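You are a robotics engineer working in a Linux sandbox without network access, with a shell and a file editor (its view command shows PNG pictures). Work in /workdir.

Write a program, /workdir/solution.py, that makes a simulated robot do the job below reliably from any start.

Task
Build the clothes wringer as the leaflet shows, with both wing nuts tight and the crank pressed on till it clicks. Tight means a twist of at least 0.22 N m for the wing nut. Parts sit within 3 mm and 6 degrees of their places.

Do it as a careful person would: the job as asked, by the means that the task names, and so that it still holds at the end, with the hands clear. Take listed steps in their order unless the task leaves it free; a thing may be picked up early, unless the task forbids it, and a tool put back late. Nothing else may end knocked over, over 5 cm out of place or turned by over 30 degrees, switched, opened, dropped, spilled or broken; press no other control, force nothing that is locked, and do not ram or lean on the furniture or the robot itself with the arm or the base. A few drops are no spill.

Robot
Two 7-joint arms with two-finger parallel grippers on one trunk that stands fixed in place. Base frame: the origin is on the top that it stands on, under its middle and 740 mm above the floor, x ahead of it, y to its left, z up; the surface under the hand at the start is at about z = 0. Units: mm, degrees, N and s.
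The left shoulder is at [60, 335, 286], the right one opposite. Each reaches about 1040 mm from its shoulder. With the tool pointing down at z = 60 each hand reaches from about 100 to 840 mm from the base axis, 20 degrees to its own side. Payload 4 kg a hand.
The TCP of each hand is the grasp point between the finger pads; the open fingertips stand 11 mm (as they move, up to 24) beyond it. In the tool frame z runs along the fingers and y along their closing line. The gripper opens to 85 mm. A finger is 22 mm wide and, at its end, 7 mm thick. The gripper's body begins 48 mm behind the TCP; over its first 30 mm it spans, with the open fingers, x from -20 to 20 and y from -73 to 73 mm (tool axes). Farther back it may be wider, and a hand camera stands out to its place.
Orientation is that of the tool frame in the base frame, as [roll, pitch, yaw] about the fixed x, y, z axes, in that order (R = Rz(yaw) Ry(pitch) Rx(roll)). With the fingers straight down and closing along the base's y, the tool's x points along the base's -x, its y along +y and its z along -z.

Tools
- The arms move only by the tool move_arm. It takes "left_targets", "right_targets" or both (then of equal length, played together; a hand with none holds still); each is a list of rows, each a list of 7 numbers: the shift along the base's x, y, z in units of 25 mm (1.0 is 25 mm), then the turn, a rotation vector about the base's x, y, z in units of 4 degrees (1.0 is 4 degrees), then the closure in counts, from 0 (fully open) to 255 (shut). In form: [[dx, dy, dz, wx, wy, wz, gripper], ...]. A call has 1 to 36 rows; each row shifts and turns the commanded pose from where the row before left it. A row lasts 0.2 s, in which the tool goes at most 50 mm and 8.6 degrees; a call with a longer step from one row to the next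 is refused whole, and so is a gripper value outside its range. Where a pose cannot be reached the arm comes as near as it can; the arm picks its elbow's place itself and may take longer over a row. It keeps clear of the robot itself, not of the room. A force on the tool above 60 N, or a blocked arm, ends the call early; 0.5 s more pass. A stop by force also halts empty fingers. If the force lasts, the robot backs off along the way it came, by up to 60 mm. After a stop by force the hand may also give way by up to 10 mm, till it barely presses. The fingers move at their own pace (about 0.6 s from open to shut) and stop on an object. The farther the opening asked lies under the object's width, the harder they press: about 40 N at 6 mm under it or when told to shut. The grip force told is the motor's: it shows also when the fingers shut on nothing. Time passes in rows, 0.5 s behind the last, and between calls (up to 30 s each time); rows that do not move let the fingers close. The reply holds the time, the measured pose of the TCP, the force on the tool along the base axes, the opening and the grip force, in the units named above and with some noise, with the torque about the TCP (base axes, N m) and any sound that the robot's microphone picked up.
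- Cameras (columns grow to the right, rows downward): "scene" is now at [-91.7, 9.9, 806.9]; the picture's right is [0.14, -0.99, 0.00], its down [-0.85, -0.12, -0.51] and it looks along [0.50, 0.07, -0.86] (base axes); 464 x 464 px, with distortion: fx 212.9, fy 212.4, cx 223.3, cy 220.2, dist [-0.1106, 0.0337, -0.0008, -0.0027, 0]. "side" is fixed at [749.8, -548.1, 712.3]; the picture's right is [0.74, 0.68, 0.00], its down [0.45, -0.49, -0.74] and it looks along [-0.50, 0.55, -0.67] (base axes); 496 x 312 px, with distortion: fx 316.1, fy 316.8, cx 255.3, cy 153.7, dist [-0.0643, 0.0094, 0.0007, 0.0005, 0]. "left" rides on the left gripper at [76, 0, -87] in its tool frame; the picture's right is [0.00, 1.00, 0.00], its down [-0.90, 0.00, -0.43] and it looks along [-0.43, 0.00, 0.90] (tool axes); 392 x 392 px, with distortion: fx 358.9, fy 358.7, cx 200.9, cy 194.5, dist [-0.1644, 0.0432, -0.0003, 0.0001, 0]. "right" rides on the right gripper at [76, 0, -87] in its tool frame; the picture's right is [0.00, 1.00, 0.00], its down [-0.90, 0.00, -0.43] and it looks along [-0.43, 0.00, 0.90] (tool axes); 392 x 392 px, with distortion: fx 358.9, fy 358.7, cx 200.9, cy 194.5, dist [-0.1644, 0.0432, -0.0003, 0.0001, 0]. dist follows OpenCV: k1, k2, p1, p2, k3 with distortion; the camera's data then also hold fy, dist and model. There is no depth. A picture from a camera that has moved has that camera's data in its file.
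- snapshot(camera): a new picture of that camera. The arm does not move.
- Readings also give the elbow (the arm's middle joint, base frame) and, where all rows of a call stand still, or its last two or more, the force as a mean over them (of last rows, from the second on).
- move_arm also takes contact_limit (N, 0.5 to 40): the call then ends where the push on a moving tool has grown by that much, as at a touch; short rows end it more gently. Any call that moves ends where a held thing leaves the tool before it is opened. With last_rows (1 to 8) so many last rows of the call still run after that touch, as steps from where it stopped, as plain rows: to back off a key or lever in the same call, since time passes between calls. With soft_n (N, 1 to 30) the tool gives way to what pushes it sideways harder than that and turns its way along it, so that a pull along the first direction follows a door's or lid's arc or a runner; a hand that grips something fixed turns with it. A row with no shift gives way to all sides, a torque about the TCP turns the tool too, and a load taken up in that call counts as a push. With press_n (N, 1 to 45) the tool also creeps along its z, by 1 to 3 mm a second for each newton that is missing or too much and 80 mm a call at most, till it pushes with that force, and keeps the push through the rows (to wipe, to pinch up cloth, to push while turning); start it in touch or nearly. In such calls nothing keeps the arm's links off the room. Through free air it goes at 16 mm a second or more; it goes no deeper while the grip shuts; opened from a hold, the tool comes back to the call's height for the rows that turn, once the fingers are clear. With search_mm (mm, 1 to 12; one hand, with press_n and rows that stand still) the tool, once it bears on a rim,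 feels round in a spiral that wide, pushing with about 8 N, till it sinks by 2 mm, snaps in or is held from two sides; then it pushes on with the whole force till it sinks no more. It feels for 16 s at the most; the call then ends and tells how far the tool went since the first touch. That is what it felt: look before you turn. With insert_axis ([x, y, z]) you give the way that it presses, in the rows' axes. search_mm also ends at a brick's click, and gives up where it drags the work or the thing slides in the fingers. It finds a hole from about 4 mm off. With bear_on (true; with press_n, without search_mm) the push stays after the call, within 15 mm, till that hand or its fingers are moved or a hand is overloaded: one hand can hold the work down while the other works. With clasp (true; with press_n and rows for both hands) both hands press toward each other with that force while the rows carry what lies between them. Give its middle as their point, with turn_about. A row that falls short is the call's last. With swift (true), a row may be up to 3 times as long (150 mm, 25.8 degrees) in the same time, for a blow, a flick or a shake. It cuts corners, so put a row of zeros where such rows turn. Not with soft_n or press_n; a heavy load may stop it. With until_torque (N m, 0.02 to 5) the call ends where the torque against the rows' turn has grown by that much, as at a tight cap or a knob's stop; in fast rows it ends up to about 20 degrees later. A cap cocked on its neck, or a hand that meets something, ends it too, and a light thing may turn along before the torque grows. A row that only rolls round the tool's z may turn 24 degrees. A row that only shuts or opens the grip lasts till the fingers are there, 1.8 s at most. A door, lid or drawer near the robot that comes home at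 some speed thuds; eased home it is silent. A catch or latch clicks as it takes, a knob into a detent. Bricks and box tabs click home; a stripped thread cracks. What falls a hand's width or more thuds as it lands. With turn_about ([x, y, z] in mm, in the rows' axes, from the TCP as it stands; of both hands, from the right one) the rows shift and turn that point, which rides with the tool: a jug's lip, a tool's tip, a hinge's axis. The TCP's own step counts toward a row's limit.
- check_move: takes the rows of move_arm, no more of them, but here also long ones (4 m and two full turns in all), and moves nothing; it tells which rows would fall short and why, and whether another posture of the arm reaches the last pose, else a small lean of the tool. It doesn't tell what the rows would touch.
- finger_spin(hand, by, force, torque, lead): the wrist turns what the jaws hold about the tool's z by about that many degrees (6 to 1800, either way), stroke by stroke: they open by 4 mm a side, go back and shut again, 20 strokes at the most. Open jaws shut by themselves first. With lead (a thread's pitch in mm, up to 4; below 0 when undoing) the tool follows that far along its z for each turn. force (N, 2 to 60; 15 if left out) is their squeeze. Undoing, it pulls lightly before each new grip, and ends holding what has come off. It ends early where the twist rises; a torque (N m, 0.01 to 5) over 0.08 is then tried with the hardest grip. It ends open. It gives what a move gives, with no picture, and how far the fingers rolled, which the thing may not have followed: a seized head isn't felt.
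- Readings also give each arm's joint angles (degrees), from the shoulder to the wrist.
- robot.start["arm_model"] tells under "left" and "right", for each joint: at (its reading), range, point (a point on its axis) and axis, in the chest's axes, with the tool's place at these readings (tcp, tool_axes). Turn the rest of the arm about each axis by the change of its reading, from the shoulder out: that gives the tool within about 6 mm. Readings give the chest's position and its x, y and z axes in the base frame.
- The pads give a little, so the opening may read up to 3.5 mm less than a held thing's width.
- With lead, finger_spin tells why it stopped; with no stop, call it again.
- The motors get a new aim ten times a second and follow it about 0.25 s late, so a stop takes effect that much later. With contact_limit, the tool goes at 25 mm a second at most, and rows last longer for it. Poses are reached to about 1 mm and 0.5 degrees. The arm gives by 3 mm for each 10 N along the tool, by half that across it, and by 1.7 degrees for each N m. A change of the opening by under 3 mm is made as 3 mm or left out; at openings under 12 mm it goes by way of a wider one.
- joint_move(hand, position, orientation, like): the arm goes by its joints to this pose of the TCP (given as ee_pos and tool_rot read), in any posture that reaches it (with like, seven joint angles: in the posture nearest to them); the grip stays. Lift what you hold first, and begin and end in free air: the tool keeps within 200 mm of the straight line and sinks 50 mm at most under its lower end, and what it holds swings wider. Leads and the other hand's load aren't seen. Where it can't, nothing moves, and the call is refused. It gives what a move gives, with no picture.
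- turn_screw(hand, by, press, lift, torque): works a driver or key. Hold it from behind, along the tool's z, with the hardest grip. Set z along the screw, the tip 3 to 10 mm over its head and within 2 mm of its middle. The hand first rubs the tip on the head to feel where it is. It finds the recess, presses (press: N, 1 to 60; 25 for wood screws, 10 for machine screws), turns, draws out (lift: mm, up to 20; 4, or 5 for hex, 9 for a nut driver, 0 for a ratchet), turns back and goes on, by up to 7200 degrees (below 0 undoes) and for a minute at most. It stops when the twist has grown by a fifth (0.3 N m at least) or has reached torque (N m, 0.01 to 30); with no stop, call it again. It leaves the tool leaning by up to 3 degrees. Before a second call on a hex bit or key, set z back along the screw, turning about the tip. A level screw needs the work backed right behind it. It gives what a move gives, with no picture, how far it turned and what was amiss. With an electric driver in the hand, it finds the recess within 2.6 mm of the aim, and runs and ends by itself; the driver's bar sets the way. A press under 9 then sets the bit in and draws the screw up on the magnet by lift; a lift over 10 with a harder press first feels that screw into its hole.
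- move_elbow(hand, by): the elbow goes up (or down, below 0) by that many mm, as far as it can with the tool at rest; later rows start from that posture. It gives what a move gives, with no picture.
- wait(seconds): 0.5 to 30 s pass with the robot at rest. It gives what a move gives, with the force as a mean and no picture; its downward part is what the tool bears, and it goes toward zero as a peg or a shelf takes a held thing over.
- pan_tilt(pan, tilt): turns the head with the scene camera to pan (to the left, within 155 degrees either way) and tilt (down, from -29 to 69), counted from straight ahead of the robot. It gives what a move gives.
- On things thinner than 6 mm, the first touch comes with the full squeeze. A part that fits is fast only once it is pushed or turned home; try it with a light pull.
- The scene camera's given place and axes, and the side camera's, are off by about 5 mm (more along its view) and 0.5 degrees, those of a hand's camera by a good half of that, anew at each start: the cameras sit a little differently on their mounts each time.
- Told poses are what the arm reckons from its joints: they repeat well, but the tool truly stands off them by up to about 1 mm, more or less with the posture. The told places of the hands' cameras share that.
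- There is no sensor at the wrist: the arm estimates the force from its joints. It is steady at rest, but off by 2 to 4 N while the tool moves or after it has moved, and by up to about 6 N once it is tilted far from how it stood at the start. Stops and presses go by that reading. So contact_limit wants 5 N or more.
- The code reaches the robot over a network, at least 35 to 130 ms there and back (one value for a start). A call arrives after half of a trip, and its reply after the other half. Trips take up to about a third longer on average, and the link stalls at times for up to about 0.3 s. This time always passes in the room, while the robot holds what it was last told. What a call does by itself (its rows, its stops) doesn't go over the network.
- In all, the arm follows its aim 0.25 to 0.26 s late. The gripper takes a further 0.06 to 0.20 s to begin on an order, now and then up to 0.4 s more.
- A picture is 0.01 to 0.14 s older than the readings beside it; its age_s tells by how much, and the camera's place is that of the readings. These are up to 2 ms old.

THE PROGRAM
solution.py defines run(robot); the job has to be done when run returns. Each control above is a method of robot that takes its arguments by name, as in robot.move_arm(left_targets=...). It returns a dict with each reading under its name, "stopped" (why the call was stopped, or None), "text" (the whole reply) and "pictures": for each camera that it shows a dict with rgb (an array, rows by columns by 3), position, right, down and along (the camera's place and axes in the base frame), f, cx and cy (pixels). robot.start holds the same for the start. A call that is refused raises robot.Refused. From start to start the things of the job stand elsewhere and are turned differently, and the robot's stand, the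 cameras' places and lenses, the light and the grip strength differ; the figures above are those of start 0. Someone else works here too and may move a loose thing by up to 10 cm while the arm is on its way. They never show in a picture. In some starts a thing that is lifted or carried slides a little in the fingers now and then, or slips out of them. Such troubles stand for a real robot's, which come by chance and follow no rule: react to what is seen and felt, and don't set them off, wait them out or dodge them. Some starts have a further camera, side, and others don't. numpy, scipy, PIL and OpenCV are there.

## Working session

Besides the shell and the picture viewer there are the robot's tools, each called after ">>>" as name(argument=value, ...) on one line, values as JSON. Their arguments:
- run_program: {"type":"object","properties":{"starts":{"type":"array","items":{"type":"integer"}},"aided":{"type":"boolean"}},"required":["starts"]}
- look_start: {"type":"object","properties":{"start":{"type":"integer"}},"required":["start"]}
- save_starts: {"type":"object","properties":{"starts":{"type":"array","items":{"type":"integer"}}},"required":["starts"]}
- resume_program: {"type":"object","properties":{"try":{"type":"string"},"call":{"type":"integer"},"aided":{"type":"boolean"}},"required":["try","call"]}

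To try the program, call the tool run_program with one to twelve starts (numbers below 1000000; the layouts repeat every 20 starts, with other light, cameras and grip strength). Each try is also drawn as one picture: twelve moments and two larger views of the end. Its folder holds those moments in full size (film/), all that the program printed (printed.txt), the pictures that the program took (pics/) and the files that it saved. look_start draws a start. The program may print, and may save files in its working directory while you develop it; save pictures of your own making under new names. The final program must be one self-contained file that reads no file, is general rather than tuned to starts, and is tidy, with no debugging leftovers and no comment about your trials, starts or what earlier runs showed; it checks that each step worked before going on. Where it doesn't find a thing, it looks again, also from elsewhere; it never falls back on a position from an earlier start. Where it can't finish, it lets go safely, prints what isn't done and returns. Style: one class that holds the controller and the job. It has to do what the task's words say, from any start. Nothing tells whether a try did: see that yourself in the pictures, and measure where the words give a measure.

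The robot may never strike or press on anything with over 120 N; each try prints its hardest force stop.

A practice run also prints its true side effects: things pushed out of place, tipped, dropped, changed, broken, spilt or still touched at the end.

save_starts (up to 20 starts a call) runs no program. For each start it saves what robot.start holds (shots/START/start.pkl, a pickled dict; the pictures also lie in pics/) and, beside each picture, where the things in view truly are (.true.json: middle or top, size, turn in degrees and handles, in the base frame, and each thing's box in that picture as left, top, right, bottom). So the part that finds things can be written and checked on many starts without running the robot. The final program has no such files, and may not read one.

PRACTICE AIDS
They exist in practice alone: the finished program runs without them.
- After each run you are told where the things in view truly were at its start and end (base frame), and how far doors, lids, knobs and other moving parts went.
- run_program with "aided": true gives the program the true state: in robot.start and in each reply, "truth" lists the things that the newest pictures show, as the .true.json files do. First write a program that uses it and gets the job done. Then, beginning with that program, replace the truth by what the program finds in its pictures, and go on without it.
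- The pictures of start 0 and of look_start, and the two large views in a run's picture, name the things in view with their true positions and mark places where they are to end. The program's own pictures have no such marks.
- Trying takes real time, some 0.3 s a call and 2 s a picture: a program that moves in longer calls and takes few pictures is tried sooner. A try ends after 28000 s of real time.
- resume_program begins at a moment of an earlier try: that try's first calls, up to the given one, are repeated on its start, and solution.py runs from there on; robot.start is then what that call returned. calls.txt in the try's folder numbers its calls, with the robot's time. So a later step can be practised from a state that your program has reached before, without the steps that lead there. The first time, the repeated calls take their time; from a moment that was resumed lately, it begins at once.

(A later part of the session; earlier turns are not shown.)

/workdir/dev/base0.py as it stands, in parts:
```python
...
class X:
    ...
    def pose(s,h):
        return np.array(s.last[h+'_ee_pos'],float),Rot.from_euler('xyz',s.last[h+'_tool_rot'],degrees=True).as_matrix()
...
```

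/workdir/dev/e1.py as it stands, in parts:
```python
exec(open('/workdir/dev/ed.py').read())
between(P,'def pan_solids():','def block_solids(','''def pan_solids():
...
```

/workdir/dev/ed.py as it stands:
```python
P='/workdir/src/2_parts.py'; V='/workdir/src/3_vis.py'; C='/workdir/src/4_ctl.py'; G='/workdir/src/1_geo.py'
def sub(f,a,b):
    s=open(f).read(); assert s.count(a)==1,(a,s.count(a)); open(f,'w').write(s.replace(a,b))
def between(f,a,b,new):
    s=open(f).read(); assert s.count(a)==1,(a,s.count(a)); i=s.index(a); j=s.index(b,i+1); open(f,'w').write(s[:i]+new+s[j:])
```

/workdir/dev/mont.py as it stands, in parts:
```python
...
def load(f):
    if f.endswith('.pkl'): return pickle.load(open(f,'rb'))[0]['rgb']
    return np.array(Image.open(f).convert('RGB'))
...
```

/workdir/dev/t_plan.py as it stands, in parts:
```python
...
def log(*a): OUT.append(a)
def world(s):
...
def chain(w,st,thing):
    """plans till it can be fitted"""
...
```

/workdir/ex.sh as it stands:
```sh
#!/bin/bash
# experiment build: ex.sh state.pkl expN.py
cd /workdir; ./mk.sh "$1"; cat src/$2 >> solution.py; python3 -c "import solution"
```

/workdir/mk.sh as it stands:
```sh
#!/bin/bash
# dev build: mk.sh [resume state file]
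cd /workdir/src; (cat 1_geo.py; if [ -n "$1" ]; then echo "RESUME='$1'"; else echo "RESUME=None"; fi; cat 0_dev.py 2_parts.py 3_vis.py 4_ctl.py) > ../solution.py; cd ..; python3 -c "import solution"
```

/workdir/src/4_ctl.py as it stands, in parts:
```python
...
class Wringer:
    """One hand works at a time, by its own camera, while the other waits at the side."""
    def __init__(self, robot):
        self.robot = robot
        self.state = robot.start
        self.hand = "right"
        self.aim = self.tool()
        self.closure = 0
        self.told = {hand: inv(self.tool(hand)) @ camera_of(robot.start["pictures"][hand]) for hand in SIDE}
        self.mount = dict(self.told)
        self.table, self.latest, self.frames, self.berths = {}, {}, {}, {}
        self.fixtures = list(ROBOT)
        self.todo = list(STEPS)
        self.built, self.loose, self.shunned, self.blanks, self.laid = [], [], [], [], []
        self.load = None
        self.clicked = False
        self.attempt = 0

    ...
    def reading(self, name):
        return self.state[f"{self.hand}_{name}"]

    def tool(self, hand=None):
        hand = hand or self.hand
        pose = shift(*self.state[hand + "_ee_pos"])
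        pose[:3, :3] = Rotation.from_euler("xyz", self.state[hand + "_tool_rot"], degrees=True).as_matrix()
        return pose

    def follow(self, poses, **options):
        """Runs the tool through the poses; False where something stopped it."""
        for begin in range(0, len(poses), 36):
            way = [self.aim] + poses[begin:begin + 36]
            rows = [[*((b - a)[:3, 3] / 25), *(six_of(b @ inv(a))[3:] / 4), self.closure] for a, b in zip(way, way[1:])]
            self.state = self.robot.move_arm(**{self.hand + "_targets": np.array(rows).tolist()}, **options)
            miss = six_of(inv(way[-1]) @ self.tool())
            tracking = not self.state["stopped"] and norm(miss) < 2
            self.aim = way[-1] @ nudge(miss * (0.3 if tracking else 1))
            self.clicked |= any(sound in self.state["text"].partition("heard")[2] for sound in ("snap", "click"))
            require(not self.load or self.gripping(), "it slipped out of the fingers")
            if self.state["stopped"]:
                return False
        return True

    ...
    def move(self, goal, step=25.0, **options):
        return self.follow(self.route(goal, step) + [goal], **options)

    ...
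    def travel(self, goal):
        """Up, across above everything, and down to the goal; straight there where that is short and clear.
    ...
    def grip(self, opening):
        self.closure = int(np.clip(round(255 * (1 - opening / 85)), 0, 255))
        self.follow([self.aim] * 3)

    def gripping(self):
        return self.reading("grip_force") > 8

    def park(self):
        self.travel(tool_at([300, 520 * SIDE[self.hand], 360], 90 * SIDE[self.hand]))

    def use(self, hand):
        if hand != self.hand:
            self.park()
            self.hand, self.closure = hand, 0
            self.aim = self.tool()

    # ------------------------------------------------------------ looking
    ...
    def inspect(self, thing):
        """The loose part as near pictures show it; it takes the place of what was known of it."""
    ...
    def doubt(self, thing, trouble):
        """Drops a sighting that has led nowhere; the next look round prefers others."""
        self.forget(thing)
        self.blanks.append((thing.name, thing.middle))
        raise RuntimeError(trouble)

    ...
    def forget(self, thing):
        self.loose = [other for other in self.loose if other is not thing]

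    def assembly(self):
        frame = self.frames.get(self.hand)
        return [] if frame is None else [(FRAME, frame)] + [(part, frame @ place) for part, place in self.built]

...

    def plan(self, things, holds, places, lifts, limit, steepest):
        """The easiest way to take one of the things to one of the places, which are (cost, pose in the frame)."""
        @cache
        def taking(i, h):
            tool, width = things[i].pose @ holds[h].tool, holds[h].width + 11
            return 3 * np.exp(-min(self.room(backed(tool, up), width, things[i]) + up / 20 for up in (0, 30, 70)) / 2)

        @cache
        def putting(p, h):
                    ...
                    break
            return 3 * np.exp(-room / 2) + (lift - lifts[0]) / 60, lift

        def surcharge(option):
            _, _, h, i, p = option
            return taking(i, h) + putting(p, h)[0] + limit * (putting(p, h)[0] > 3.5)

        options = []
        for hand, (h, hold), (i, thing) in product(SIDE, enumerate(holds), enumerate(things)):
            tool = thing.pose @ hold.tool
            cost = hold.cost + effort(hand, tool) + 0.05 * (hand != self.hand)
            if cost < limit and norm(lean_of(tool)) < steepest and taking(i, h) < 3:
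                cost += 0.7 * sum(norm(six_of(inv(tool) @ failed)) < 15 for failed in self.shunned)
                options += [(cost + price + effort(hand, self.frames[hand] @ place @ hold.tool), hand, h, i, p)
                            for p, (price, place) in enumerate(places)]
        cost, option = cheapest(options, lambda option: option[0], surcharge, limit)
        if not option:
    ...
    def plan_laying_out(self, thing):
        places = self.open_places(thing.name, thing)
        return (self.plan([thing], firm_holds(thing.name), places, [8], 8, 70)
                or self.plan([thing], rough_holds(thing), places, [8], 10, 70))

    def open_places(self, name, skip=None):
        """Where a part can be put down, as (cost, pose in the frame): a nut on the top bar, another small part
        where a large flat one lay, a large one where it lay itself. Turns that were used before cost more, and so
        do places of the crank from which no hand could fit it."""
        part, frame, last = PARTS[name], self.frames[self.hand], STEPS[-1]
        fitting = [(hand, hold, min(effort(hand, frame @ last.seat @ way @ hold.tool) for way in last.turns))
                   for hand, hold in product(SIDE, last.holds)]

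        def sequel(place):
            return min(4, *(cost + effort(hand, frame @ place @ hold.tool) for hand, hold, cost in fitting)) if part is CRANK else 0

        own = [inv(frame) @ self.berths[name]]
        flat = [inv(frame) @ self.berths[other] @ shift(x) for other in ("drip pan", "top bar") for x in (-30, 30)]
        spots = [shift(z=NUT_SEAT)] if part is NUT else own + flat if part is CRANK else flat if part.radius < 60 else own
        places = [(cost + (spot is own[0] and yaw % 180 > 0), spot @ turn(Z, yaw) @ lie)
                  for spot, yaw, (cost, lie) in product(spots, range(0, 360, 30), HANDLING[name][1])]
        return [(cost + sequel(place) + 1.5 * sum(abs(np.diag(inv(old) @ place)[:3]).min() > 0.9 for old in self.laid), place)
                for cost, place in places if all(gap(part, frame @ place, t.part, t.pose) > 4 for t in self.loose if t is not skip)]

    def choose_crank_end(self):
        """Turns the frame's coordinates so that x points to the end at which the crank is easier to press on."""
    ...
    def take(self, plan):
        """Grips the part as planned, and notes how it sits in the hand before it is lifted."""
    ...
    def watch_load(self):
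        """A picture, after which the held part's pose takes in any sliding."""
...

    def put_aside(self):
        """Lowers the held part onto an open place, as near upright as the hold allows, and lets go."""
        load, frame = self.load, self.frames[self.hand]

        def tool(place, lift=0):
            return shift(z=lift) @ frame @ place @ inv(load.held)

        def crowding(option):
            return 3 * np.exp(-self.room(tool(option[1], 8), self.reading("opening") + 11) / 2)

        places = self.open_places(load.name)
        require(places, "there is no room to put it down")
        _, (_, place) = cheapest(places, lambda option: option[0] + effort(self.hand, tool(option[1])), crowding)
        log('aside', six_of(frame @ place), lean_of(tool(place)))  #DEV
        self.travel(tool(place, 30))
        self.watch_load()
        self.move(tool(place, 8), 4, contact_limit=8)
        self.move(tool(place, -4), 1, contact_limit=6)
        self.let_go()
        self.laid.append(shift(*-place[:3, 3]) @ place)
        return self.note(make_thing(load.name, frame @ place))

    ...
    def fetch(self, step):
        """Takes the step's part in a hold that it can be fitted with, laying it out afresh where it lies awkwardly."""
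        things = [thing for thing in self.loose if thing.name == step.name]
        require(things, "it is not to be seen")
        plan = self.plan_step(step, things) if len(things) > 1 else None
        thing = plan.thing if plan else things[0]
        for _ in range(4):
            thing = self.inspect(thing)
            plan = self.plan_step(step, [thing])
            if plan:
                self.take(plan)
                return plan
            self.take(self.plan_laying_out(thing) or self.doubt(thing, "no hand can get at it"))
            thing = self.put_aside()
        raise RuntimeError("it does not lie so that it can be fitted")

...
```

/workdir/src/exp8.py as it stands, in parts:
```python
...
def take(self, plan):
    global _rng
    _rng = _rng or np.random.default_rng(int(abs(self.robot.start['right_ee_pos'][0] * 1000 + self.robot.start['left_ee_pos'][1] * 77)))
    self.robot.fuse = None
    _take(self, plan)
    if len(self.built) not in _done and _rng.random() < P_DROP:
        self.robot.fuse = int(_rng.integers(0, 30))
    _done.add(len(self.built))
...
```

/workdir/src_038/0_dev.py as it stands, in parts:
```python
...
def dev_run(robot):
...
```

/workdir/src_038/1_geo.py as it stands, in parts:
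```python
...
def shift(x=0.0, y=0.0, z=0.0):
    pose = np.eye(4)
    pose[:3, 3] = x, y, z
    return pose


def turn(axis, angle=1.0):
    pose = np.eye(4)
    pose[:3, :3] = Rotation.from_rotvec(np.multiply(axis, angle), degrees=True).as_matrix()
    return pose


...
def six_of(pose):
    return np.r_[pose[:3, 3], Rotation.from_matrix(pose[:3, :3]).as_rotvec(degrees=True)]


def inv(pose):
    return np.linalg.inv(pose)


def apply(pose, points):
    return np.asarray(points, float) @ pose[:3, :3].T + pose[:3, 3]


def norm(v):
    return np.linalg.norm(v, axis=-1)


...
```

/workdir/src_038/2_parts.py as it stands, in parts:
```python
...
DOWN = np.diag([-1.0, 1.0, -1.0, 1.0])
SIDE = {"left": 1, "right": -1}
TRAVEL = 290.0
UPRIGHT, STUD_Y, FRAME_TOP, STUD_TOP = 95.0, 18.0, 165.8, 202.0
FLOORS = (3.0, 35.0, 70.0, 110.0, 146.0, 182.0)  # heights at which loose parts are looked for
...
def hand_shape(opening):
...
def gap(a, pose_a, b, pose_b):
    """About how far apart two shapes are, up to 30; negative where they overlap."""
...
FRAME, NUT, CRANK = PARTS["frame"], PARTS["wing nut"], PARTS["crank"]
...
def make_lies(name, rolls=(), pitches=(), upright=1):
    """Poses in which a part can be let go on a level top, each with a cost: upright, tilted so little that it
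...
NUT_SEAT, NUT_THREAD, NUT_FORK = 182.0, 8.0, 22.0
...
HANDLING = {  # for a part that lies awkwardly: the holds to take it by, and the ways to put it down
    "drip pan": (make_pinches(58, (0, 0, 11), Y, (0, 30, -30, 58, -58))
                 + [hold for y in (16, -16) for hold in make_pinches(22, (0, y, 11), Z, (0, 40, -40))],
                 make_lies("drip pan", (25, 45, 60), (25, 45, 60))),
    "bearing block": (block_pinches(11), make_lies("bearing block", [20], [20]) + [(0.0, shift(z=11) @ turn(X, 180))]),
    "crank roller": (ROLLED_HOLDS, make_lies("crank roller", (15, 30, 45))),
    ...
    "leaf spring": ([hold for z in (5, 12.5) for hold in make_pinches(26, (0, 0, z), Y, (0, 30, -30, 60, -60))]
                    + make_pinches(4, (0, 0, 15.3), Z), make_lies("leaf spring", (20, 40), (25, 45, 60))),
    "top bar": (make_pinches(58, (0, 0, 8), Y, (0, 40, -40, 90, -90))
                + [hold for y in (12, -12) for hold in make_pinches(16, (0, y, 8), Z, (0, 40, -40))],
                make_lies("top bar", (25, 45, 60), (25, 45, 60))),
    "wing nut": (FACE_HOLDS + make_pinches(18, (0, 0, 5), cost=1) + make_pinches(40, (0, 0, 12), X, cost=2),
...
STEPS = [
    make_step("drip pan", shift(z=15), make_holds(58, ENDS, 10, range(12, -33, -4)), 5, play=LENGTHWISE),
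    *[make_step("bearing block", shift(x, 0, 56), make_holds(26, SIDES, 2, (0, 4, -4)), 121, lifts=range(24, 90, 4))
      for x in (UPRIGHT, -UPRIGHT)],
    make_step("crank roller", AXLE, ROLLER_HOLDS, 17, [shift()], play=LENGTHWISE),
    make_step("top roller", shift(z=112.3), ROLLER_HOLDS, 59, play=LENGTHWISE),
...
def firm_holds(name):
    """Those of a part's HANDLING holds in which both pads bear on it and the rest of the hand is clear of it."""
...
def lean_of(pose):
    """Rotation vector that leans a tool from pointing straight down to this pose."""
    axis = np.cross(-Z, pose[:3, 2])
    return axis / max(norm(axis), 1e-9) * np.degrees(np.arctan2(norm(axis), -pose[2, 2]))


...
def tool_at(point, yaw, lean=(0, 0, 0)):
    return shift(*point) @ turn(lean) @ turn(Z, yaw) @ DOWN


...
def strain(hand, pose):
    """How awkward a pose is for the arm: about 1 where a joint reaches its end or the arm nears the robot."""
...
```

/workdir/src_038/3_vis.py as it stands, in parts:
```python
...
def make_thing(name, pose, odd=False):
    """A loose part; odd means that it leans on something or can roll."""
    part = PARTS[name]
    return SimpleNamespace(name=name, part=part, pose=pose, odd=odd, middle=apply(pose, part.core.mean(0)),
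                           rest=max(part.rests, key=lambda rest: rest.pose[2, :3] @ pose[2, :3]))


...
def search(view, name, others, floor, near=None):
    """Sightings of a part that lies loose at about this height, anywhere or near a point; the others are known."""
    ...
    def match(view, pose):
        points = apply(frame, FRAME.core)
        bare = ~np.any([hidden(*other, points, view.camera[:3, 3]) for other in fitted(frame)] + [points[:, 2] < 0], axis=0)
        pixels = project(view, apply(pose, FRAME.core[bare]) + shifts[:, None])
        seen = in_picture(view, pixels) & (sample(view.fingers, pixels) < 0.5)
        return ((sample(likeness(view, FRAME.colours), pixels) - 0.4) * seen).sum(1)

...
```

```bash
cd /workdir
python3 - <<'E'
import glob,re,collections
C=collections.defaultdict(list)
for f in sorted(glob.glob('runs/*/log.txt')):
    inj=False; wait=None
    for l in open(f):
        if l.startswith('INJECTED'): inj=True
        m=re.match(r'TROUBLE (.*) it slipped',l)
        if m: wait=(m.group(1),inj); inj=False
        if wait and l.startswith('inspect') and 'TRUE' in l and 'NONE' not in l:
            t=re.search(r'TRUE \[.*?, .*?, (.*?)\] y\S+ t(\d+)',l)
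            if t: C[wait].append(f'{t.group(2)}@{float(t.group(1)):.0f}')
            wait=None
for k in sorted(C): print(k,' '.join(C[k]))
E
cat dev/t_plan.py
```

```text
('bearing block', False) 90@13 180@15 0@15
('bearing block', True) 0@15 0@15
('crank', False) 86@20 97@17 66@20 100@15 100@20 101@16 86@20 97@17 91@17 90@20 115@17
('crank', True) 85@20
('drip pan', False) 0@15 0@15 0@15 0@15 180@32
('drip pan', True) 0@15 0@15 0@15 0@15 6@23
('leaf spring', True) 159@14 174@152
('pressure block', False) 90@13
('pressure block', True) 0@18
('top roller', True) 0@18 86@36
import sys,glob,json,time
src=open('/workdir/solution.py').read(); exec(src)
OUT=[]
def log(*a): OUT.append(a)
def world(s):
    T={}
    for f in glob.glob(f'/workdir/shots/{s}/**/*.true.json',recursive=True):
        d=json.load(open(f)); d=d if isinstance(d,list) else d.get('things',d)
        for t in d: T[t['name'],tuple(t['centre'])]=t
    w=Wringer.__new__(Wringer); w.hand='left'; w.load=None; w.built=[]; w.loose=[]; w.shunned=[]; w.fixtures=list(ROBOT); w.berths={}; w.laid=[]
    for t in T.values():
        n=t['name'].replace('wringer ','')
        if n=='frame': w.frames={h:true_pose(t) for h in SIDE}
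        elif n=='leaflet': w.fixtures.append((LEAFLET,shift(t['centre'][0]-96,t['centre'][1])))
        elif n in PARTS: w.loose.append(make_thing(n,true_pose(t))); w.berths[n]=shift(*true_pose(t)[:2,3],4)@turn(Z,heading(true_pose(t)[:3,0]))
    return w
def chain(w,st,thing):
    """plans till it can be fitted"""
    out=[]; w.laid=[]
    for k in range(4):
        p=w.plan_step(st,[thing])
        if p: out.append(f"{p.hand[0]}{p.cost:.1f}"); w.hand=p.hand; break
        p=w.plan_laying_out(thing)
        if not p: out.append('NONE'); break
        P=w.frames['left']@p.place
        out.append(f"[{p.hand[0]}{p.cost:.1f} w{p.hold.width} {norm(lean_of(thing.pose@p.hold.tool)):.0f}>{norm(lean_of(P@p.hold.tool)):.0f} up{P[2,2]:.1f}]")
        w.loose=[t for t in w.loose if t is not thing]; w.laid.append(shift(*-p.place[:3,3])@p.place)
        if P[2,2]>0.4 and st.name!='crank': P=level(P); P=shift(z=(182 if st.part is NUT else 4)-apply(P,st.part.corners)[:,2].min())@P
        thing=make_thing(st.name,righted(st.name,P)); w.loose.append(thing)
    w.loose=[t for t in w.loose if t is not thing]
    return ''.join(out)
if __name__=='__main__':
  mode=sys.argv[1]
  for s in map(int,sys.argv[2:]):
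    w=world(s); rng=np.random.default_rng(s)
    t0=time.time(); w.choose_crank_end(); line=[]
    for st in STEPS:
        thing=[t for t in w.loose if t.name==st.name][0]
        if st.part is NUT and abs(thing.pose[2,2])<.7: thing.pose=thing.pose@turn(Z,18)
        if mode=='odd':
            w.forget(thing); F=w.frames['left']
            for _ in range(200):
                k=rng.integers(len(st.part.rests)); u=rng.random()
                P=shift(*(u*thing.pose[:2,3]+(1-u)*F[:2,3]+rng.normal(0,50,2)))@turn(Z,rng.uniform(0,360))@st.part.rests[k].pose
                P=shift(z=11.5 if gap(st.part,P,*w.assembly()[0])<0 else 0)@P
                if all(gap(st.part,P,*o)>-0.5 for o in w.assembly()+w.fixtures+[(t.part,t.pose) for t in w.loose]) and abs(apply(inv(F),P[:3,3])[1])>30: break
            thing=make_thing(st.name,P); w.loose.append(thing); tag=f"{k}@{apply(inv(F),P[:3,3])[:2].round().astype(int)}"
        else: tag=''
        line.append(f"{st.name[:5]}{tag} "+chain(w,st,thing)); w.built.append((st.part,st.seat))
    print(s,' | '.join(line),f'{time.time()-t0:.0f}s',flush=True)
```

```bash
cd /workdir; ./mk.sh; cat > dev/t_flip.py <<'E'
import sys; A=sys.argv[1:]
exec(open('/workdir/dev/t_plan.py').read().split("if __name__")[0])
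for s in map(int,A[1:]):
    w=world(s); rng=np.random.default_rng(s); t0=time.time(); w.choose_crank_end(); line=[]
    for st in STEPS:
        thing=[t for t in w.loose if t.name==st.name][0]; w.forget(thing); F=w.frames['left']
        if st.name in ('drip pan','leaf spring','top bar'):
            for _ in range(400):
                u=rng.random()
                P=shift(*(u*thing.pose[:2,3]+(1-u)*F[:2,3]+rng.normal(0,30,2)))@turn(Z,rng.uniform(0,360))@st.part.rests[int(A[0])].pose
                P=shift(z=11.5 if gap(st.part,P,*w.assembly()[0])<0 else 0)@P
                if all(gap(st.part,P,*o)>-0.5 for o in w.assembly()+w.fixtures+[(t.part,t.pose) for t in w.loose]) and abs(apply(inv(F),P[:3,3])[1])>30: break
            thing=make_thing(st.name,P); w.loose.append(thing)
            line.append(f"{st.name[-3:]} "+chain(w,st,thing))
        w.built.append((st.part,st.seat))
    print(s,' | '.join(line),f'{time.time()-t0:.0f}s',flush=True)
E
export OMP_NUM_THREADS=1; (timeout 560 python3 dev/t_flip.py 1 $(seq 0 9) & timeout 560 python3 dev/t_flip.py 1 $(seq 10 19); wait) 2>&1 | sed 's/ w[0-9]*//g; s/up-1.0/U/g' | sort -n
```

```text
0 pan [l3.1 15>15 U][l2.7 60>60 up0.5]l0.7 | ing [r3.5 15>15 U][r4.9 15>15 U][r6.4 15>15 U][r7.9 15>15 U] | bar [r3.2 15>15 U][r4.2 15>15 U][r4.3 15>15 U][r3.7 60>60 up0.5] 9s
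1 pan [l3.1 15>15 U][l2.8 60>60 up0.5]l1.0 | ing [r3.6 15>15 U][r4.9 15>15 U][r6.4 15>15 U][r7.9 15>15 U] | bar [r3.6 15>15 U][r4.2 15>15 U][r4.3 15>15 U][r3.7 60>60 up0.5] 9s
2 pan [l3.4 0>0 U][l3.3 60>60 up0.5]l0.7 | ing [r3.7 15>15 U][r4.9 15>15 U][r6.4 15>15 U][r7.9 15>15 U] | bar [r3.2 15>15 U][r4.1 15>15 U][r4.1 15>15 U][r4.2 15>15 U] 9s
3 pan [l3.1 15>15 U][l2.7 60>60 up0.5]l0.7 | ing [l3.8 0>0 U][r4.9 15>15 U][r6.4 15>15 U][r7.9 15>15 U] | bar [r3.6 30>30 U][r4.2 15>15 U][r4.3 15>15 U][r3.7 60>60 up0.5] 9s
4 pan [l1.9 60>60 up0.5]r0.4 | ing [r5.2 15>15 U][r4.9 15>15 U][r6.4 15>15 U][r7.9 15>15 U] | bar [r3.3 15>15 U][r4.1 15>15 U][r4.1 60>60 up0.5]r0.4 7s
5 pan [l4.2 30>30 U][l2.8 60>60 up0.5]l0.9 | ing [l3.5 15>15 U][r4.9 15>15 U][r6.4 15>15 U][r7.9 15>15 U] | bar [r3.3 15>15 U][r4.2 15>15 U][r4.3 15>15 U][r3.7 60>60 up0.5] 9s
6 pan [l3.7 15>15 U][l2.7 60>60 up0.5]l0.8 | ing [l4.0 0>0 U][r4.9 15>15 U][r6.4 15>15 U][r7.9 15>15 U] | bar [r3.2 15>15 U][r4.2 15>15 U][r4.3 15>15 U][r3.7 60>60 up0.5] 8s
7 pan [l3.3 0>0 U][l3.2 60>60 up0.5]r0.5 | ing [r3.6 15>15 U][r4.9 15>15 U][r6.4 15>15 U][r7.9 15>15 U] | bar [r3.1 15>15 U][r4.1 15>15 U][r4.1 15>15 U][r3.5 60>60 up0.5] 9s
8 pan [l3.1 15>15 U][l2.6 60>60 up0.5]r0.5 | ing [r3.8 0>0 U][r4.9 15>15 U][r6.4 15>15 U][r7.9 15>15 U] | bar [r3.4 15>15 U][r4.2 15>15 U][r4.2 15>15 U][r3.5 60>60 up0.5] 8s
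9 pan [l3.2 60>60 up0.5]r0.4 | ing [r5.8 15>15 U][r4.9 15>15 U][r6.4 15>15 U][r7.9 15>15 U] | bar [r4.1 0>0 U][r4.1 15>15 U][r4.1 15>15 U][r3.7 60>60 up0.5] 14s
10 pan [r3.3 0>0 U][l2.6 60>60 up0.5]r0.4 | ing [r2.6 60>60 up0.5]r0.6 | bar [r3.2 15>15 U][r4.1 15>15 U][r4.1 15>15 U][r3.8 60>60 up0.5] 9s
11 pan [l2.9 60>60 up0.5]r0.4 | ing [r3.5 15>15 U][r4.9 15>15 U][r6.4 15>15 U][r7.9 15>15 U] | bar [r3.3 15>15 U][r4.1 15>15 U][r4.1 15>15 U][r3.7 60>60 up0.5] 7s
12 pan [l2.3 60>60 up0.5]l0.7 | ing [r3.7 0>0 U][r4.9 15>15 U][r6.4 15>15 U][r7.9 15>15 U] | bar [r3.2 15>15 U][r4.1 15>15 U][r4.1 15>15 U][r4.2 15>15 U] 9s
13 pan [l3.2 15>15 U][l3.3 60>60 up0.5]l0.8 | ing [r3.5 15>15 U][r4.9 15>15 U][r6.4 15>15 U][l7.7 60>60 up0.5] | bar [r3.2 15>15 U][r4.1 15>15 U][r4.1 15>15 U][r4.2 15>15 U] 10s
14 pan [l3.1 15>15 U][l3.2 60>60 up0.5]r0.5 | ing [r4.0 0>0 U][r4.9 15>15 U][r6.4 15>15 U][r7.9 15>15 U] | bar [r3.2 15>15 U][r4.1 15>15 U][r4.1 15>15 U][r3.5 60>60 up0.5] 9s
15 pan [l3.3 0>0 U][l3.2 60>60 up0.5]r0.5 | ing [r3.6 15>15 U][r4.9 15>15 U][r6.4 15>15 U][r7.9 15>15 U] | bar [r3.3 15>15 U][r4.1 15>15 U][r4.1 15>15 U][r3.5 60>60 up0.5] 9s
16 pan [l3.1 15>15 U][l3.3 60>60 up0.5]r0.4 | ing [r4.6 0>0 U][r4.9 15>15 U][r6.4 15>15 U][r7.9 15>15 U] | bar [r3.1 15>15 U][r4.1 15>15 U][r4.1 15>15 U][l3.5 60>60 up0.5] 9s
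17 pan [l3.2 60>60 up0.5]r0.4 | ing [r3.5 15>15 U][r4.9 15>15 U][r6.4 15>15 U][r7.9 15>15 U] | bar [r3.2 15>15 U][r4.1 15>15 U][r4.1 15>15 U][l3.5 60>60 up0.5] 7s
18 pan [l2.6 60>60 up0.5]r0.5 | ing [r3.5 15>15 U][r4.9 15>15 U][r6.4 15>15 U][r7.9 15>15 U] | bar [r3.1 15>15 U][r4.1 15>15 U][r4.1 15>15 U][r3.5 60>60 up0.5] 7s
19 pan [l3.0 60>60 up0.5]r0.5 | ing [r3.5 15>15 U][r4.9 15>15 U][r6.4 15>15 U][r7.9 15>15 U] | bar [r3.1 15>15 U][r4.1 15>15 U][r4.1 15>15 U][r3.5 60>60 up0.5] 8s
```

```bash
cd /workdir; for r in 038_start400 038_start402; do ./lg.sh $r 110 | grep -B1 -A2 INJECTED | grep -v "^--\|INJ"; done; ls -d runs/*/ | awk -F_ '{print $1}' | uniq | tail -12 | tr '\n' ' '; cat src/exp7.py src/exp9.py
```

```text
#81 t162/179 10 l [313.7 258.9 289.6] [176.5 -3. -130.9] F [1.9 -0.8 -0.1] T [0.09 0.38 0.02] o 58.0 31.2
#82 t164/181 7 l [337.7 230.6 289.7] [-179.6 -0.1 -88.3] F [1.1 -1.3 0.4] T [0.09 0.33 0.1 ] o 67.1 0.1 ['hear
TROUBLE drip pan it slipped out of the fingers
#197 t403/465 12 l [376.4 -3.4 91.1] [179.9 -7.3 47. ] F [1.6 -1.5 1.2] T [0.08 0.24 0.05] o 25.5 31.3
#198 t406/469 10 l [376.4 -3.1 289.5] [-179.7 -7.4 46.9] F [1.7 1.17 0.68] T [-0.16 0.29 0.04] o 34.8 0.1 ['he
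TROUBLE bearing block it slipped out of the fingers
#470 t1005/1035 9 l [324.8 274.4 290.1] [-179.2 0.9 91.4] F [2. -0.4 -4.4] T [0.15 0.36 -0.08] o 39.5 31.3
#471 t1007/1038 7 l [355.6 232.7 289.6] [173.5 -3.7 53.3] F [2.1 0.7 0.1] T [-0.18 0.46 0.03] o 49.1 0.1 ['hea
TROUBLE top roller it slipped out of the fingers
#580 t1214/1333 9 r [413.6 -80.3 290.8] [179.9 -7.1 40.4] F [1.8 1.3 0.2] T [-0.14 0.43 -0.06] o 25.5 31.5
#581 t1216/1334 5 r [448.8 -24. 290.4] [-179.5 -8. 66.4] F [1.2 0.2 -1. ] T [0. 0.34 -0.01] o 34.3 0.0 ['heard
TROUBLE pressure block it slipped out of the fingers
#834 t1776/2027 10 l [339.3 -57.1 290.4] [-180. -10.3 -1.7] F [2.3 -2.1 -1.3] T [0.07 0.28 -0.06] o 26.0 31.3
#835 t1778/2032 11 l [396.2 171.8 290.4] [179.8 -9.9 -3.8] F [0.1 -0.5 1.4] T [-0.15 -0.15 -0.05] o 35.1 0.1
TROUBLE leaf spring it slipped out of the fingers
#821 t1759/2184 9 r [284.2 79.7 290.7] [173.6 5.2 128.9] F [0.1 0.8 -0.6] T [-0.02 -0.1 -0.02] o 8.8 39.2
#822 t1761/2187 6 r [313.1 126.9 289.9] [162.8 0. 98.4] F [-2.4 0.4 0.8] T [-0.02 -0.46 0.02] o 18.0 0.0 ['hea
TROUBLE crank it slipped out of the fingers
runs/027 runs/028 runs/029 runs/030 runs/031 runs/032 runs/033 runs/034 runs/035 runs/036 runs/037 runs/038 

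def _build(self):
    self.persist("looking round", self.prepare)
    bar, nut = STEPS[8], STEPS[9]
    self.do_step(bar)
    self.todo = [nut, nut] + [s for s in STEPS if s.name not in ('top bar', 'wing nut')]
    keep(self, 'bar')
    def go(again):
        things = sorted([t for t in self.loose if t.name == 'wing nut'], key=lambda t: abs(t.pose[2, 2]))
        thing = things[0]
        self.inspect(thing)
        if tipped(thing): self.stand_up(thing)
        plan = self.plan([thing], nut.holds, [nut.seat @ t for t in nut.turns])
        self.take(plan); self.insert(nut, plan); self.let_go()
        require(self.see_seated(nut) is not None or self.seated(nut), "it does not sit in its place")
        log('NUT ON')
    for attempt in range(3):
        try:
            if attempt: self.recover(); self.look_round(attempt - 1)
            return go(attempt)
        except RuntimeError as e: log('TROUBLE', e)
Wringer.build = _build

def run(robot):
    global _W
    robot = Spy(robot); w = _W = Wringer(robot)
    w.hand = 'right'; w.aim = w.tool(); w.move(tool_at([330, -300, 420], -90))
    for k, (yaw, opening) in enumerate([(180, 8), (180, 85), (90, 8), (90, 85)]):
        w.hand = 'left'; w.aim = w.tool(); w.grip(opening)
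        if opening == 8:
            w.move(tool_at([400, 30, 300], yaw, [-45, 0, 0])); w.raise_elbow()
        left = w.tool()
        w.hand = 'right'; w.aim = w.tool(); w.closure = 0
        spot = apply(left, [0, 0, -60])
        w.move(shift(*spot) @ turn(X, 45) @ overhead(260 * Z, -90))
        v = w.look()
        _pk.dump(dict(rgb=v.rgb.astype(np.uint8), tool=v.tool, camera=v.camera, focal=v.focal, centre=v.centre, dist=v.dist, poses=[left], o=w.state['left_opening']), open(f'h{k}.pkl', 'wb'))
        w.move(tool_at([330, -300, 420], -90))
```

```bash
cd /workdir; grep -n "closure" src/*.py | cut -c1-140; python3 - <<'E'
exec(open('dev/ed.py').read())
sub(C,"        self.closure = 0\n        self.told","        self.closure = dict.fromkeys(SIDE, 0)\n        self.told")
sub(C,"            rows = [[*((b - a)[:3, 3] / 25), *(six_of(b @ inv(a))[3:] / 4), self.closure] for a, b in zip(way, way[1:])]\n",
"            rows = [[*((b - a)[:3, 3] / 25), *(six_of(b @ inv(a))[3:] / 4), self.closure[self.hand]]\n                    for a, b in zip(way, way[1:])]\n")
sub(C,"        self.closure = int(","        self.closure[self.hand] = int(")
sub(C,'''    def use(self, hand):
        if hand != self.hand:
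            self.park()
            self.hand, self.closure = hand, 0
            self.aim = self.tool()
''','''    def switch(self):
        self.hand = OTHER[self.hand]
        self.aim = self.tool()

    def use(self, hand):
        if hand != self.hand:
            self.park()
            self.switch()
''')
sub(P,'SIDE = {"left": 1, "right": -1}\nTRAVEL = 290.0\n','SIDE, OTHER = {"left": 1, "right": -1}, {"left": "right", "right": "left"}\nTRAVEL = 290.0\nMEETING = (420, 0, 430)  # where one hand passes a part to the other\n')
sub(C,"    def plan(self, things, holds, places, lifts, limit, steepest):","    def plan(self, things, holds, places, lifts, limit, steepest, hands=SIDE):")
sub(C,"in product(SIDE, enumerate(holds), enumerate(things)):","in product(hands, enumerate(holds), enumerate(things)):")
sub(C,'''    def open_places(self, name, skip=None):''','''    def plan_passing(self, load):
        """How the other hand can take the part out of this one and put it down upright."""
        offers = [tool_at(MEETING, yaw, -SIDE[self.hand] * lean * X) for yaw, lean in product(range(0, 360, 30), (45, 65, 85))]
        things = [make_thing(load.name, tool @ load.held) for tool in offers if strain(self.hand, tool) < 0.3]
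        own = hand_shape(round(self.reading("opening")) + 14), inv(load.held)
        holds = [hold for hold in firm_holds(load.name) if gap(*own, hand_shape(hold.width + 14), hold.tool) > 12]
        places = [(cost, place) for cost, place in self.open_places(load.name) if place[2, 2] > 0.9]
        return self.plan(things, holds, places, [8], 8, 70, [OTHER[self.hand]])

    def open_places(self, name, skip=None):''')
sub(C,'''    def put_aside(self):''','''    def hand_over(self):
        """Passes the held part to the other hand in the air; if that gets no grip on it, the first hand keeps it."""
        load, self.load = self.load, None
        plan, self.load = self.plan_passing(load), load
        if not plan:
            return
        self.travel(plan.thing.pose @ inv(load.held))
        self.watch_load()
        pose, hold, self.load = self.tool() @ load.held, plan.hold, None
        self.switch()
        with suppress(RuntimeError, self.robot.Refused):
            self.grip(hold.width + 14)
            self.travel(pose @ hold.tool @ shift(z=-100))
            if self.move(pose @ hold.tool, 4, contact_limit=8):
                self.grip(hold.width - hold.squeeze)
        log('PASS', self.gripping(), self.reading("opening"), six_of(inv(pose @ hold.tool) @ self.tool()), self.reading("contact_force"))  #DEV
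        if self.gripping() and abs(self.reading("opening") - hold.width) < 4:
            load.held = load.seen = inv(self.tool()) @ pose
            self.switch()
        self.grip(self.reading("opening") + 14)
        self.move(self.aim @ shift(z=-70), 5)
        self.grip(85)
        self.use(OTHER[self.hand])
        self.load = load

    def put_aside(self):''')
sub(C,'''            self.take(self.plan_laying_out(thing) or self.doubt(thing, "no hand can get at it"))
''','''            plan = self.plan_laying_out(thing) or self.doubt(thing, "no hand can get at it")
            self.take(plan)
            if step.part.radius > 60 and plan.place[2, 2] < 0.4:
                self.hand_over()
''')
sub(C,"> 0.9 for old in self.laid), place)","> 0.9 for old in self.laid[-2:]), place)")
sub(C,"own + flat if part is CRANK else flat if part.radius < 60 else own\n","own + flat if part is CRANK else flat if part.radius < 60 else own + middle\n")
sub(C,'''        spots = [shift(z=NUT_SEAT)] if''','''        middle = [inv(frame) @ self.berths["top roller"]]
        spots = [shift(z=NUT_SEAT)] if''')
sub(P,'make_lies("drip pan", (25, 45, 60), (25, 45, 60))','make_lies("drip pan", (25, 45, 60))')
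sub(P,'make_lies("leaf spring", (20, 40), (25, 45, 60))','make_lies("leaf spring", (20, 40))')
sub(P,'make_lies("top bar", (25, 45, 60), (25, 45, 60))','make_lies("top bar", (25, 45, 60))')
sub('/workdir/dev/t_plan.py','''        w.loose=[t for t in w.loose if t is not thing]; w.laid.append''','''        w.hand=p.hand
        if st.part.radius>60 and p.place[2,2]<0.4:
            w.loose=[t for t in w.loose if t is not thing]; w.state={p.hand+'_opening':p.hold.width}
            q=w.plan_passing(SimpleNamespace(name=st.name,held=inv(p.hold.tool)))
            if q:
                P=w.frames['left']@q.place; w.hand=q.hand
                out.append(f"<{q.cost:.1f} {norm(lean_of(q.thing.pose@p.hold.tool)):.0f}/{norm(lean_of(q.thing.pose@q.hold.tool)):.0f}>{norm(lean_of(P@q.hold.tool)):.0f} x{p.hold.tool[0,3]:.0f}/{q.hold.tool[0,3]:.0f} y{P[1,3]:.0f}>"); p=q
            else: out.append('<NOPASS>')
        w.loose=[t for t in w.loose if t is not thing]; w.laid.append''')
E
./mk.sh; export OMP_NUM_THREADS=1; (timeout 560 python3 dev/t_flip.py 1 $(seq 0 9) & timeout 560 python3 dev/t_flip.py 1 $(seq 10 19); wait) 2>&1 | sed 's/ w[0-9]*//g; s/ up-1.0//g' | sort -n
```

```text
src/4_ctl.py:32:        self.closure = 0
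src/4_ctl.py:58:            rows = [[*((b - a)[:3, 3] / 25), *(six_of(b @ inv(a))[3:] / 4), self.closure] for a, b in zip(way, way[1:])]
src/4_ctl.py:138:        self.closure = int(np.clip(round(255 * (1 - opening / 85)), 0, 255))
src/4_ctl.py:150:            self.hand, self.closure = hand, 0
src/exp9.py:11:        w.hand = 'right'; w.aim = w.tool(); w.closure = 0
0 pan [l3.1 15>15]<1.3 85/50>38 x-5/48 y293>l0.8 | ing [r3.5 15>15]<0.4 85/50>30 x66/12 y371>l0.5 | bar [r3.2 15>15]<0.7 85/50>30 x-5/30 y371>l0.5 28s
1 pan [l3.1 15>15]<1.4 65/33>66 x-5/46 y343>l1.1 | ing [r3.6 15>15]<0.4 85/50>30 x66/12 y421>l0.4 | bar [l3.2 15>15]<0.7 85/50>30 x5/-30 y-301>r0.6 28s
2 pan [l3.4 0>0]<1.0 85/65>38 x58/10 y293>l0.7 | ing [r3.7 15>15]<0.4 85/50>30 x66/12 y371>l0.3 | bar [r3.2 15>15]<0.6 85/50>30 x-5/30 y371>l0.4 28s
3 pan [l3.1 15>15]<1.3 85/50>38 x-5/48 y293>l0.8 | ing [l3.3 15>15]<0.6 85/50>30 x36/-18 y-269>r0.4 | bar [r3.5 30>30]<0.6 85/35>30 x10/-30 y371>l0.5 26s
4 pan [l3.1 15>15]<0.9 85/50>30 x-5/48 y193>r0.3 | ing [l4.7 0>0]<0.5 85/50>45 x60/17 y271>r0.2 | bar [r3.3 15>15]<0.7 85/50>30 x-5/30 y271>r0.5 24s
5 pan [l4.2 30>30]<1.1 85/50>29 x10/-25 y343>l1.0 | ing [l3.3 15>15]<0.6 85/50>30 x36/-18 y-219>l0.3 | bar [r3.3 15>15]<0.7 85/50>30 x-5/30 y421>l0.4 22s
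6 pan [l3.7 15>15]<1.1 85/50>38 x-25/10 y293>l0.8 | ing [l4.0 0>0]<0.5 85/65>30 x-60/-12 y-269>r0.4 | bar [r3.2 15>15]<0.7 85/50>30 x5/-30 y371>l0.5 21s
7 pan [l3.3 0>0]<1.1 85/65>30 x0/48 y243>r0.5 | ing [r3.6 15>15]<0.4 85/50>30 x66/12 y321>l0.3 | bar [r3.2 15>15]<0.6 85/50>30 x5/-30 y321>l0.4 28s
8 pan [l3.1 15>15]<1.0 85/65>15 x5/-53 y243>r0.4 | ing [r3.8 0>0]<0.5 85/50>45 x-60/-17 y321>r0.5 | bar [r3.4 15>15]<0.7 85/50>30 x-5/30 y321>l0.5 23s
9 pan [l3.4 15>15]<0.7 85/65>15 x35/-25 y193>r0.3 | ing [r5.8 15>15]<0.5 85/50>45 x66/-17 y271>r0.3 | bar [l3.5 15>15]<0.4 85/50>30 x45/10 y-451>r0.4 35s
10 pan [r3.3 0>0]<0.7 85/65>30 x0/-40 y193>r0.4 | ing [r3.2 30>30]<0.6 85/36>45 x12/47 y271>r0.3 | bar [r3.2 15>15]<0.7 85/50>30 x-5/30 y271>r0.5 28s
11 pan [l3.5 15>15]<0.5 85/65>15 x63/5 y193>r0.3 | ing [r3.5 15>15]<0.4 85/50>30 x66/12 y271>r0.5 | bar [r3.3 15>15]<0.7 85/50>30 x5/-30 y271>r0.5 28s
12 pan [l3.3 15>15]<1.0 85/33>69 x-35/12 y293>l0.7 | ing [l3.5 15>15]<0.4 85/50>30 x66/12 y-269>r0.5 | bar [r3.1 15>15]<0.6 85/50>30 x5/-30 y371>l0.4 28s
13 pan [l3.2 15>15]<1.2 65/33>66 x-5/46 y343>l0.9 | ing [r3.5 15>15]<0.4 85/50>30 x66/12 y421>l0.3 | bar [r3.2 15>15]<0.6 85/50>30 x-5/30 y421>l0.3 28s
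14 pan [l3.1 15>15]<0.9 85/50>30 x-5/48 y243>r0.5 | ing [r4.0 0>0]<0.5 85/50>45 x-60/-17 y321>l0.3 | bar [r3.3 15>15]<0.6 85/50>30 x5/-30 y321>l0.4 25s
15 pan [l3.3 0>0]<1.1 85/65>30 x-0/-48 y243>r0.5 | ing [r3.6 15>15]<0.4 85/50>30 x-66/-12 y321>l0.4 | bar [r3.3 15>15]<0.6 85/50>30 x-5/30 y321>l0.4 28s
16 pan [l3.1 15>15]<0.8 85/50>30 x5/-48 y193>r0.3 | ing [r4.1 0>0]<0.5 85/50>45 x60/17 y271>l0.3 | bar [r3.2 15>15]<0.6 85/50>30 x-5/30 y271>l0.4 24s
17 pan [l3.4 15>15]<0.5 85/50>30 x-25/10 y193>r0.3 | ing [r3.5 15>15]<0.4 85/50>30 x66/12 y271>l0.3 | bar [r3.2 15>15]<0.6 85/50>30 x-5/30 y271>l0.4 23s
18 pan [l3.3 0>0]<0.9 85/65>30 x-30/20 y243>r0.5 | ing [r3.5 15>15]<0.4 85/50>30 x-66/-12 y321>l0.3 | bar [r3.2 15>15]<0.6 85/50>30 x5/-30 y321>l0.4 25s
19 pan [l3.3 15>15]<0.8 85/50>30 x35/-20 y243>r0.5 | ing [r3.5 15>15]<0.4 85/50>30 x66/12 y321>l0.4 | bar [r3.2 15>15]<0.6 85/50>30 x-5/30 y321>l0.4 26s
```

```bash
cd /workdir; python3 - <<'E'
exec(open('dev/ed.py').read())
between(C,'''        own = [inv(frame) @ self.berths[name]]''','''        return [(cost + sequel(place)''','''        own, middle = ([(inv(frame) @ self.berths[other], 1)] for other in (name, "top roller"))
        flat = [(inv(frame) @ self.berths[other] @ shift(x), 0) for other in ("drip pan", "top bar") for x in (-30, 30)]
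        spots = ([(shift(z=NUT_SEAT), 0)] if part is NUT else own + flat if part is CRANK
                 else flat if part.radius < 60 else own + middle)
        places = [(cost + narrow * (yaw % 180 > 0), spot @ turn(Z, yaw) @ lie)
                  for (spot, narrow), yaw, (cost, lie) in product(spots, range(0, 360, 30), HANDLING[name][1])]
''')
sub(C,'''        where a large flat one lay, a large one where it lay itself. Turns that were used before cost more, and so
        do places of the crank from which no hand could fit it."""''','''        where a large flat one lay, a large one where it or the top roller lay. Turns that were just used cost more,
        and so do crosswise ones in a narrow spot and places of the crank from which no hand could fit it."""''')
E
cat > src/exp10.py <<'E'

_fit, _open, _pass, _flipped = Wringer.fit_part, Wringer.open_places, Wringer.plan_passing, set()
def fit_part(self, step):
    if step.name in ('drip pan', 'leaf spring', 'top bar') and step.name not in _flipped:
        _flipped.add(step.name)
        k = 2 if (int(abs(self.robot.start['right_ee_pos'][0] * 10)) + len(_flipped)) % 4 == 0 else 1
        up = step.part.rests[k].pose[2, :3]
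        def passing(w, load):
            offers = [tool_at(MEETING, yaw, -SIDE[w.hand] * lean * X) for yaw, lean in product(range(0, 360, 30), (45, 65, 85))]
            things = [make_thing(load.name, tool @ load.held) for tool in offers if strain(w.hand, tool) < 0.3]
            own = hand_shape(round(w.reading("opening")) + 14), inv(load.held)
            holds = [hold for hold in firm_holds(load.name) if gap(*own, hand_shape(hold.width + 14), hold.tool) > 12]
            return w.plan(things, holds, w.open_places(load.name), [8], 12, 70, [OTHER[w.hand]])
        thing = self.inspect([t for t in self.loose if t.name == step.name][0])
        self.take(self.plan_laying_out(thing))
        Wringer.open_places = lambda w, *a: [(c - 3 * (p[2, :3] @ up > 0.99) + 9 * (p[2, :3] @ up < 0.99), p) for c, p in _open(w, *a)]
        Wringer.plan_passing = passing
        try: self.hand_over(); self.put_aside()
        finally: Wringer.open_places, Wringer.plan_passing = _open, _pass
        self.laid, self.shunned = [], []
        log('FLIPPED', step.name, k)
    _fit(self, step)
    if step.name == 'top bar': raise KeyboardInterrupt
Wringer.fit_part = fit_part
def run(robot):
    with suppress(KeyboardInterrupt): dev_run(robot)
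    __import__('sys').tracebacklimit = 0
    raise SystemError("practice build: not to be kept")
E
./ex.sh "" exp10.py; python3 dev/t_flip.py 1 3 | cut -c1-250; cp -r src src_039
```

```text
3 pan [l3.1 w58 15>15 up-1.0]<1.3 85/50>38 x-5/48 y293>l0.8 | ing [l3.3 w26 15>15 up-1.0]<0.6 85/50>30 x36/-18 y-269>r0.4 | bar [r3.5 w58 30>30 up-1.0]<0.6 85/35>30 x10/-30 y371>l0.5 24s
```

>>> run_program(starts=[401,409], aided=true)

```text
start 401: the program crashed; ended at 2174 s after 989 calls; force stops 0; side effects: none; picture: runs/039_start401/film.png
truly, at the start (base frame, mm): wringer frame middle [327.0, 132.0, 101.0], turned 101.0 degrees; drip pan middle [280.0, 343.0, 15.0], turned 0.0 degrees; bearing block middle [187.0, -155.0, 15.0], turned -90.0 degrees; pressure block middle [311.0, -155.0, 18.0], turned -90.0 degrees; bearing block middle [249.0, -155.0, 15.0], turned -90.0 degrees; pressure block middle [373.0, -155.0, 18.0], turned -90.0 degrees; crank roller middle [280.0, 491.0, 24.0], turned -90.0 degrees; top roller middle [265.0, 421.0, 24.0], turned -90.0 degrees; leaf spring middle [280.0, -219.0, 13.0], turned 0.0 degrees; top bar middle [280.0, -301.0, 12.0], turned 0.0 degrees; wing nut middle [177.0, 210.0, 16.0], turned 0.0 degrees; wing nut middle [177.0, 138.0, 16.0], turned 0.0 degrees; wringer crank middle [178.0, 41.0, 17.0], turned 0.0 degrees; wringer leaflet middle [538.0, -166.0, 133.0], turned -91.0 degrees; wringer tray middle [280.0, -235.0, 7.0], turned -90.0 degrees; roller tray middle [280.0, 415.0, 7.0], turned -90.0 degrees
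truly, at the end (base frame, mm): wringer frame middle [327.0, 132.0, 101.0], turned 101.0 degrees; drip pan middle [327.0, 133.0, 26.0], turned -79.0 degrees; bearing block middle [308.0, 226.0, 56.0], turned -79.0 degrees; pressure block middle [346.0, 38.0, 132.0], turned -79.0 degrees; bearing block middle [346.0, 39.0, 56.0], turned -78.0 degrees; pressure block middle [309.0, 225.0, 132.0], turned -80.0 degrees; crank roller middle [332.0, 114.0, 73.0], turned -169.0 degrees; top roller middle [327.0, 132.0, 112.0], turned 11.0 degrees; leaf spring middle [327.0, 132.0, 154.0], turned -79.0 degrees; top bar middle [327.0, 132.0, 174.0], turned -79.0 degrees; wing nut middle [177.0, 210.0, 16.0], turned 0.0 degrees; wing nut middle [177.0, 138.0, 16.0], turned 0.0 degrees; wringer crank middle [178.0, 41.0, 17.0], turned 0.0 degrees; roller tray middle [281.0, 415.0, 7.0], turned -90.0 degrees; wringer leaflet middle [538.0, -166.0, 133.0], turned -91.0 degrees; crank tray middle [177.0, 110.0, 8.0], turned -90.0 degrees
pressure block: it slipped out of the fingers
SystemError: practice build: not to be kept

start 409: the program crashed; ended at 1736 s after 791 calls; force stops 0; side effects: none; picture: runs/039_start409/film.png
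truly, at the start (base frame, mm): wringer frame middle [319.0, -60.0, 101.0], turned -80.0 degrees; drip pan middle [280.0, 193.0, 15.0], turned 0.0 degrees; bearing block middle [187.0, -305.0, 15.0], turned -90.0 degrees; pressure block middle [320.0, -296.0, 18.0], turned 89.0 degrees; bearing block middle [249.0, -305.0, 15.0], turned -90.0 degrees; pressure block middle [391.0, -325.0, 18.0], turned -2.0 degrees; crank roller middle [280.0, 341.0, 24.0], turned -90.0 degrees; top roller middle [265.0, 271.0, 24.0], turned -90.0 degrees; leaf spring middle [280.0, -369.0, 13.0], turned 0.0 degrees; top bar middle [280.0, -451.0, 12.0], turned 0.0 degrees; wing nut middle [177.0, 60.0, 16.0], turned 0.0 degrees; wing nut middle [144.0, -47.0, 13.0], turned 177.0 degrees; wringer crank middle [178.0, -109.0, 17.0], turned 0.0 degrees; wringer leaflet middle [541.0, -304.0, 133.0], turned -91.0 degrees; wringer tray middle [280.0, -385.0, 7.0], turned -90.0 degrees
truly, at the end (base frame, mm): wringer frame middle [319.0, -60.0, 101.0], turned -80.0 degrees; drip pan middle [319.0, -59.0, 26.0], turned 100.0 degrees; bearing block middle [303.0, 34.0, 56.0], turned -81.0 degrees; pressure block middle [303.0, 34.0, 132.0], turned 100.0 degrees; bearing block middle [335.0, -154.0, 56.0], turned 99.0 degrees; pressure block middle [334.0, -153.0, 132.0], turned -81.0 degrees; crank roller middle [323.0, -78.0, 73.0], turned -170.0 degrees; top roller middle [318.0, -60.0, 112.0], turned 10.0 degrees; leaf spring middle [319.0, -59.0, 154.0], turned 99.0 degrees; top bar middle [318.0, -59.0, 174.0], turned 100.0 degrees; wing nut middle [177.0, 60.0, 16.0], turned 0.0 degrees; wing nut middle [144.0, -47.0, 13.0], turned 177.0 degrees; wringer crank middle [178.0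, -109.0, 17.0], turned 0.0 degrees; crank tray middle [177.0, -40.0, 8.0], turned -90.0 degrees; roller tray middle [281.0, 269.0, 7.0], turned -90.0 degrees
leaf spring: it slipped out of the fingers
SystemError: practice build: not to be kept
```

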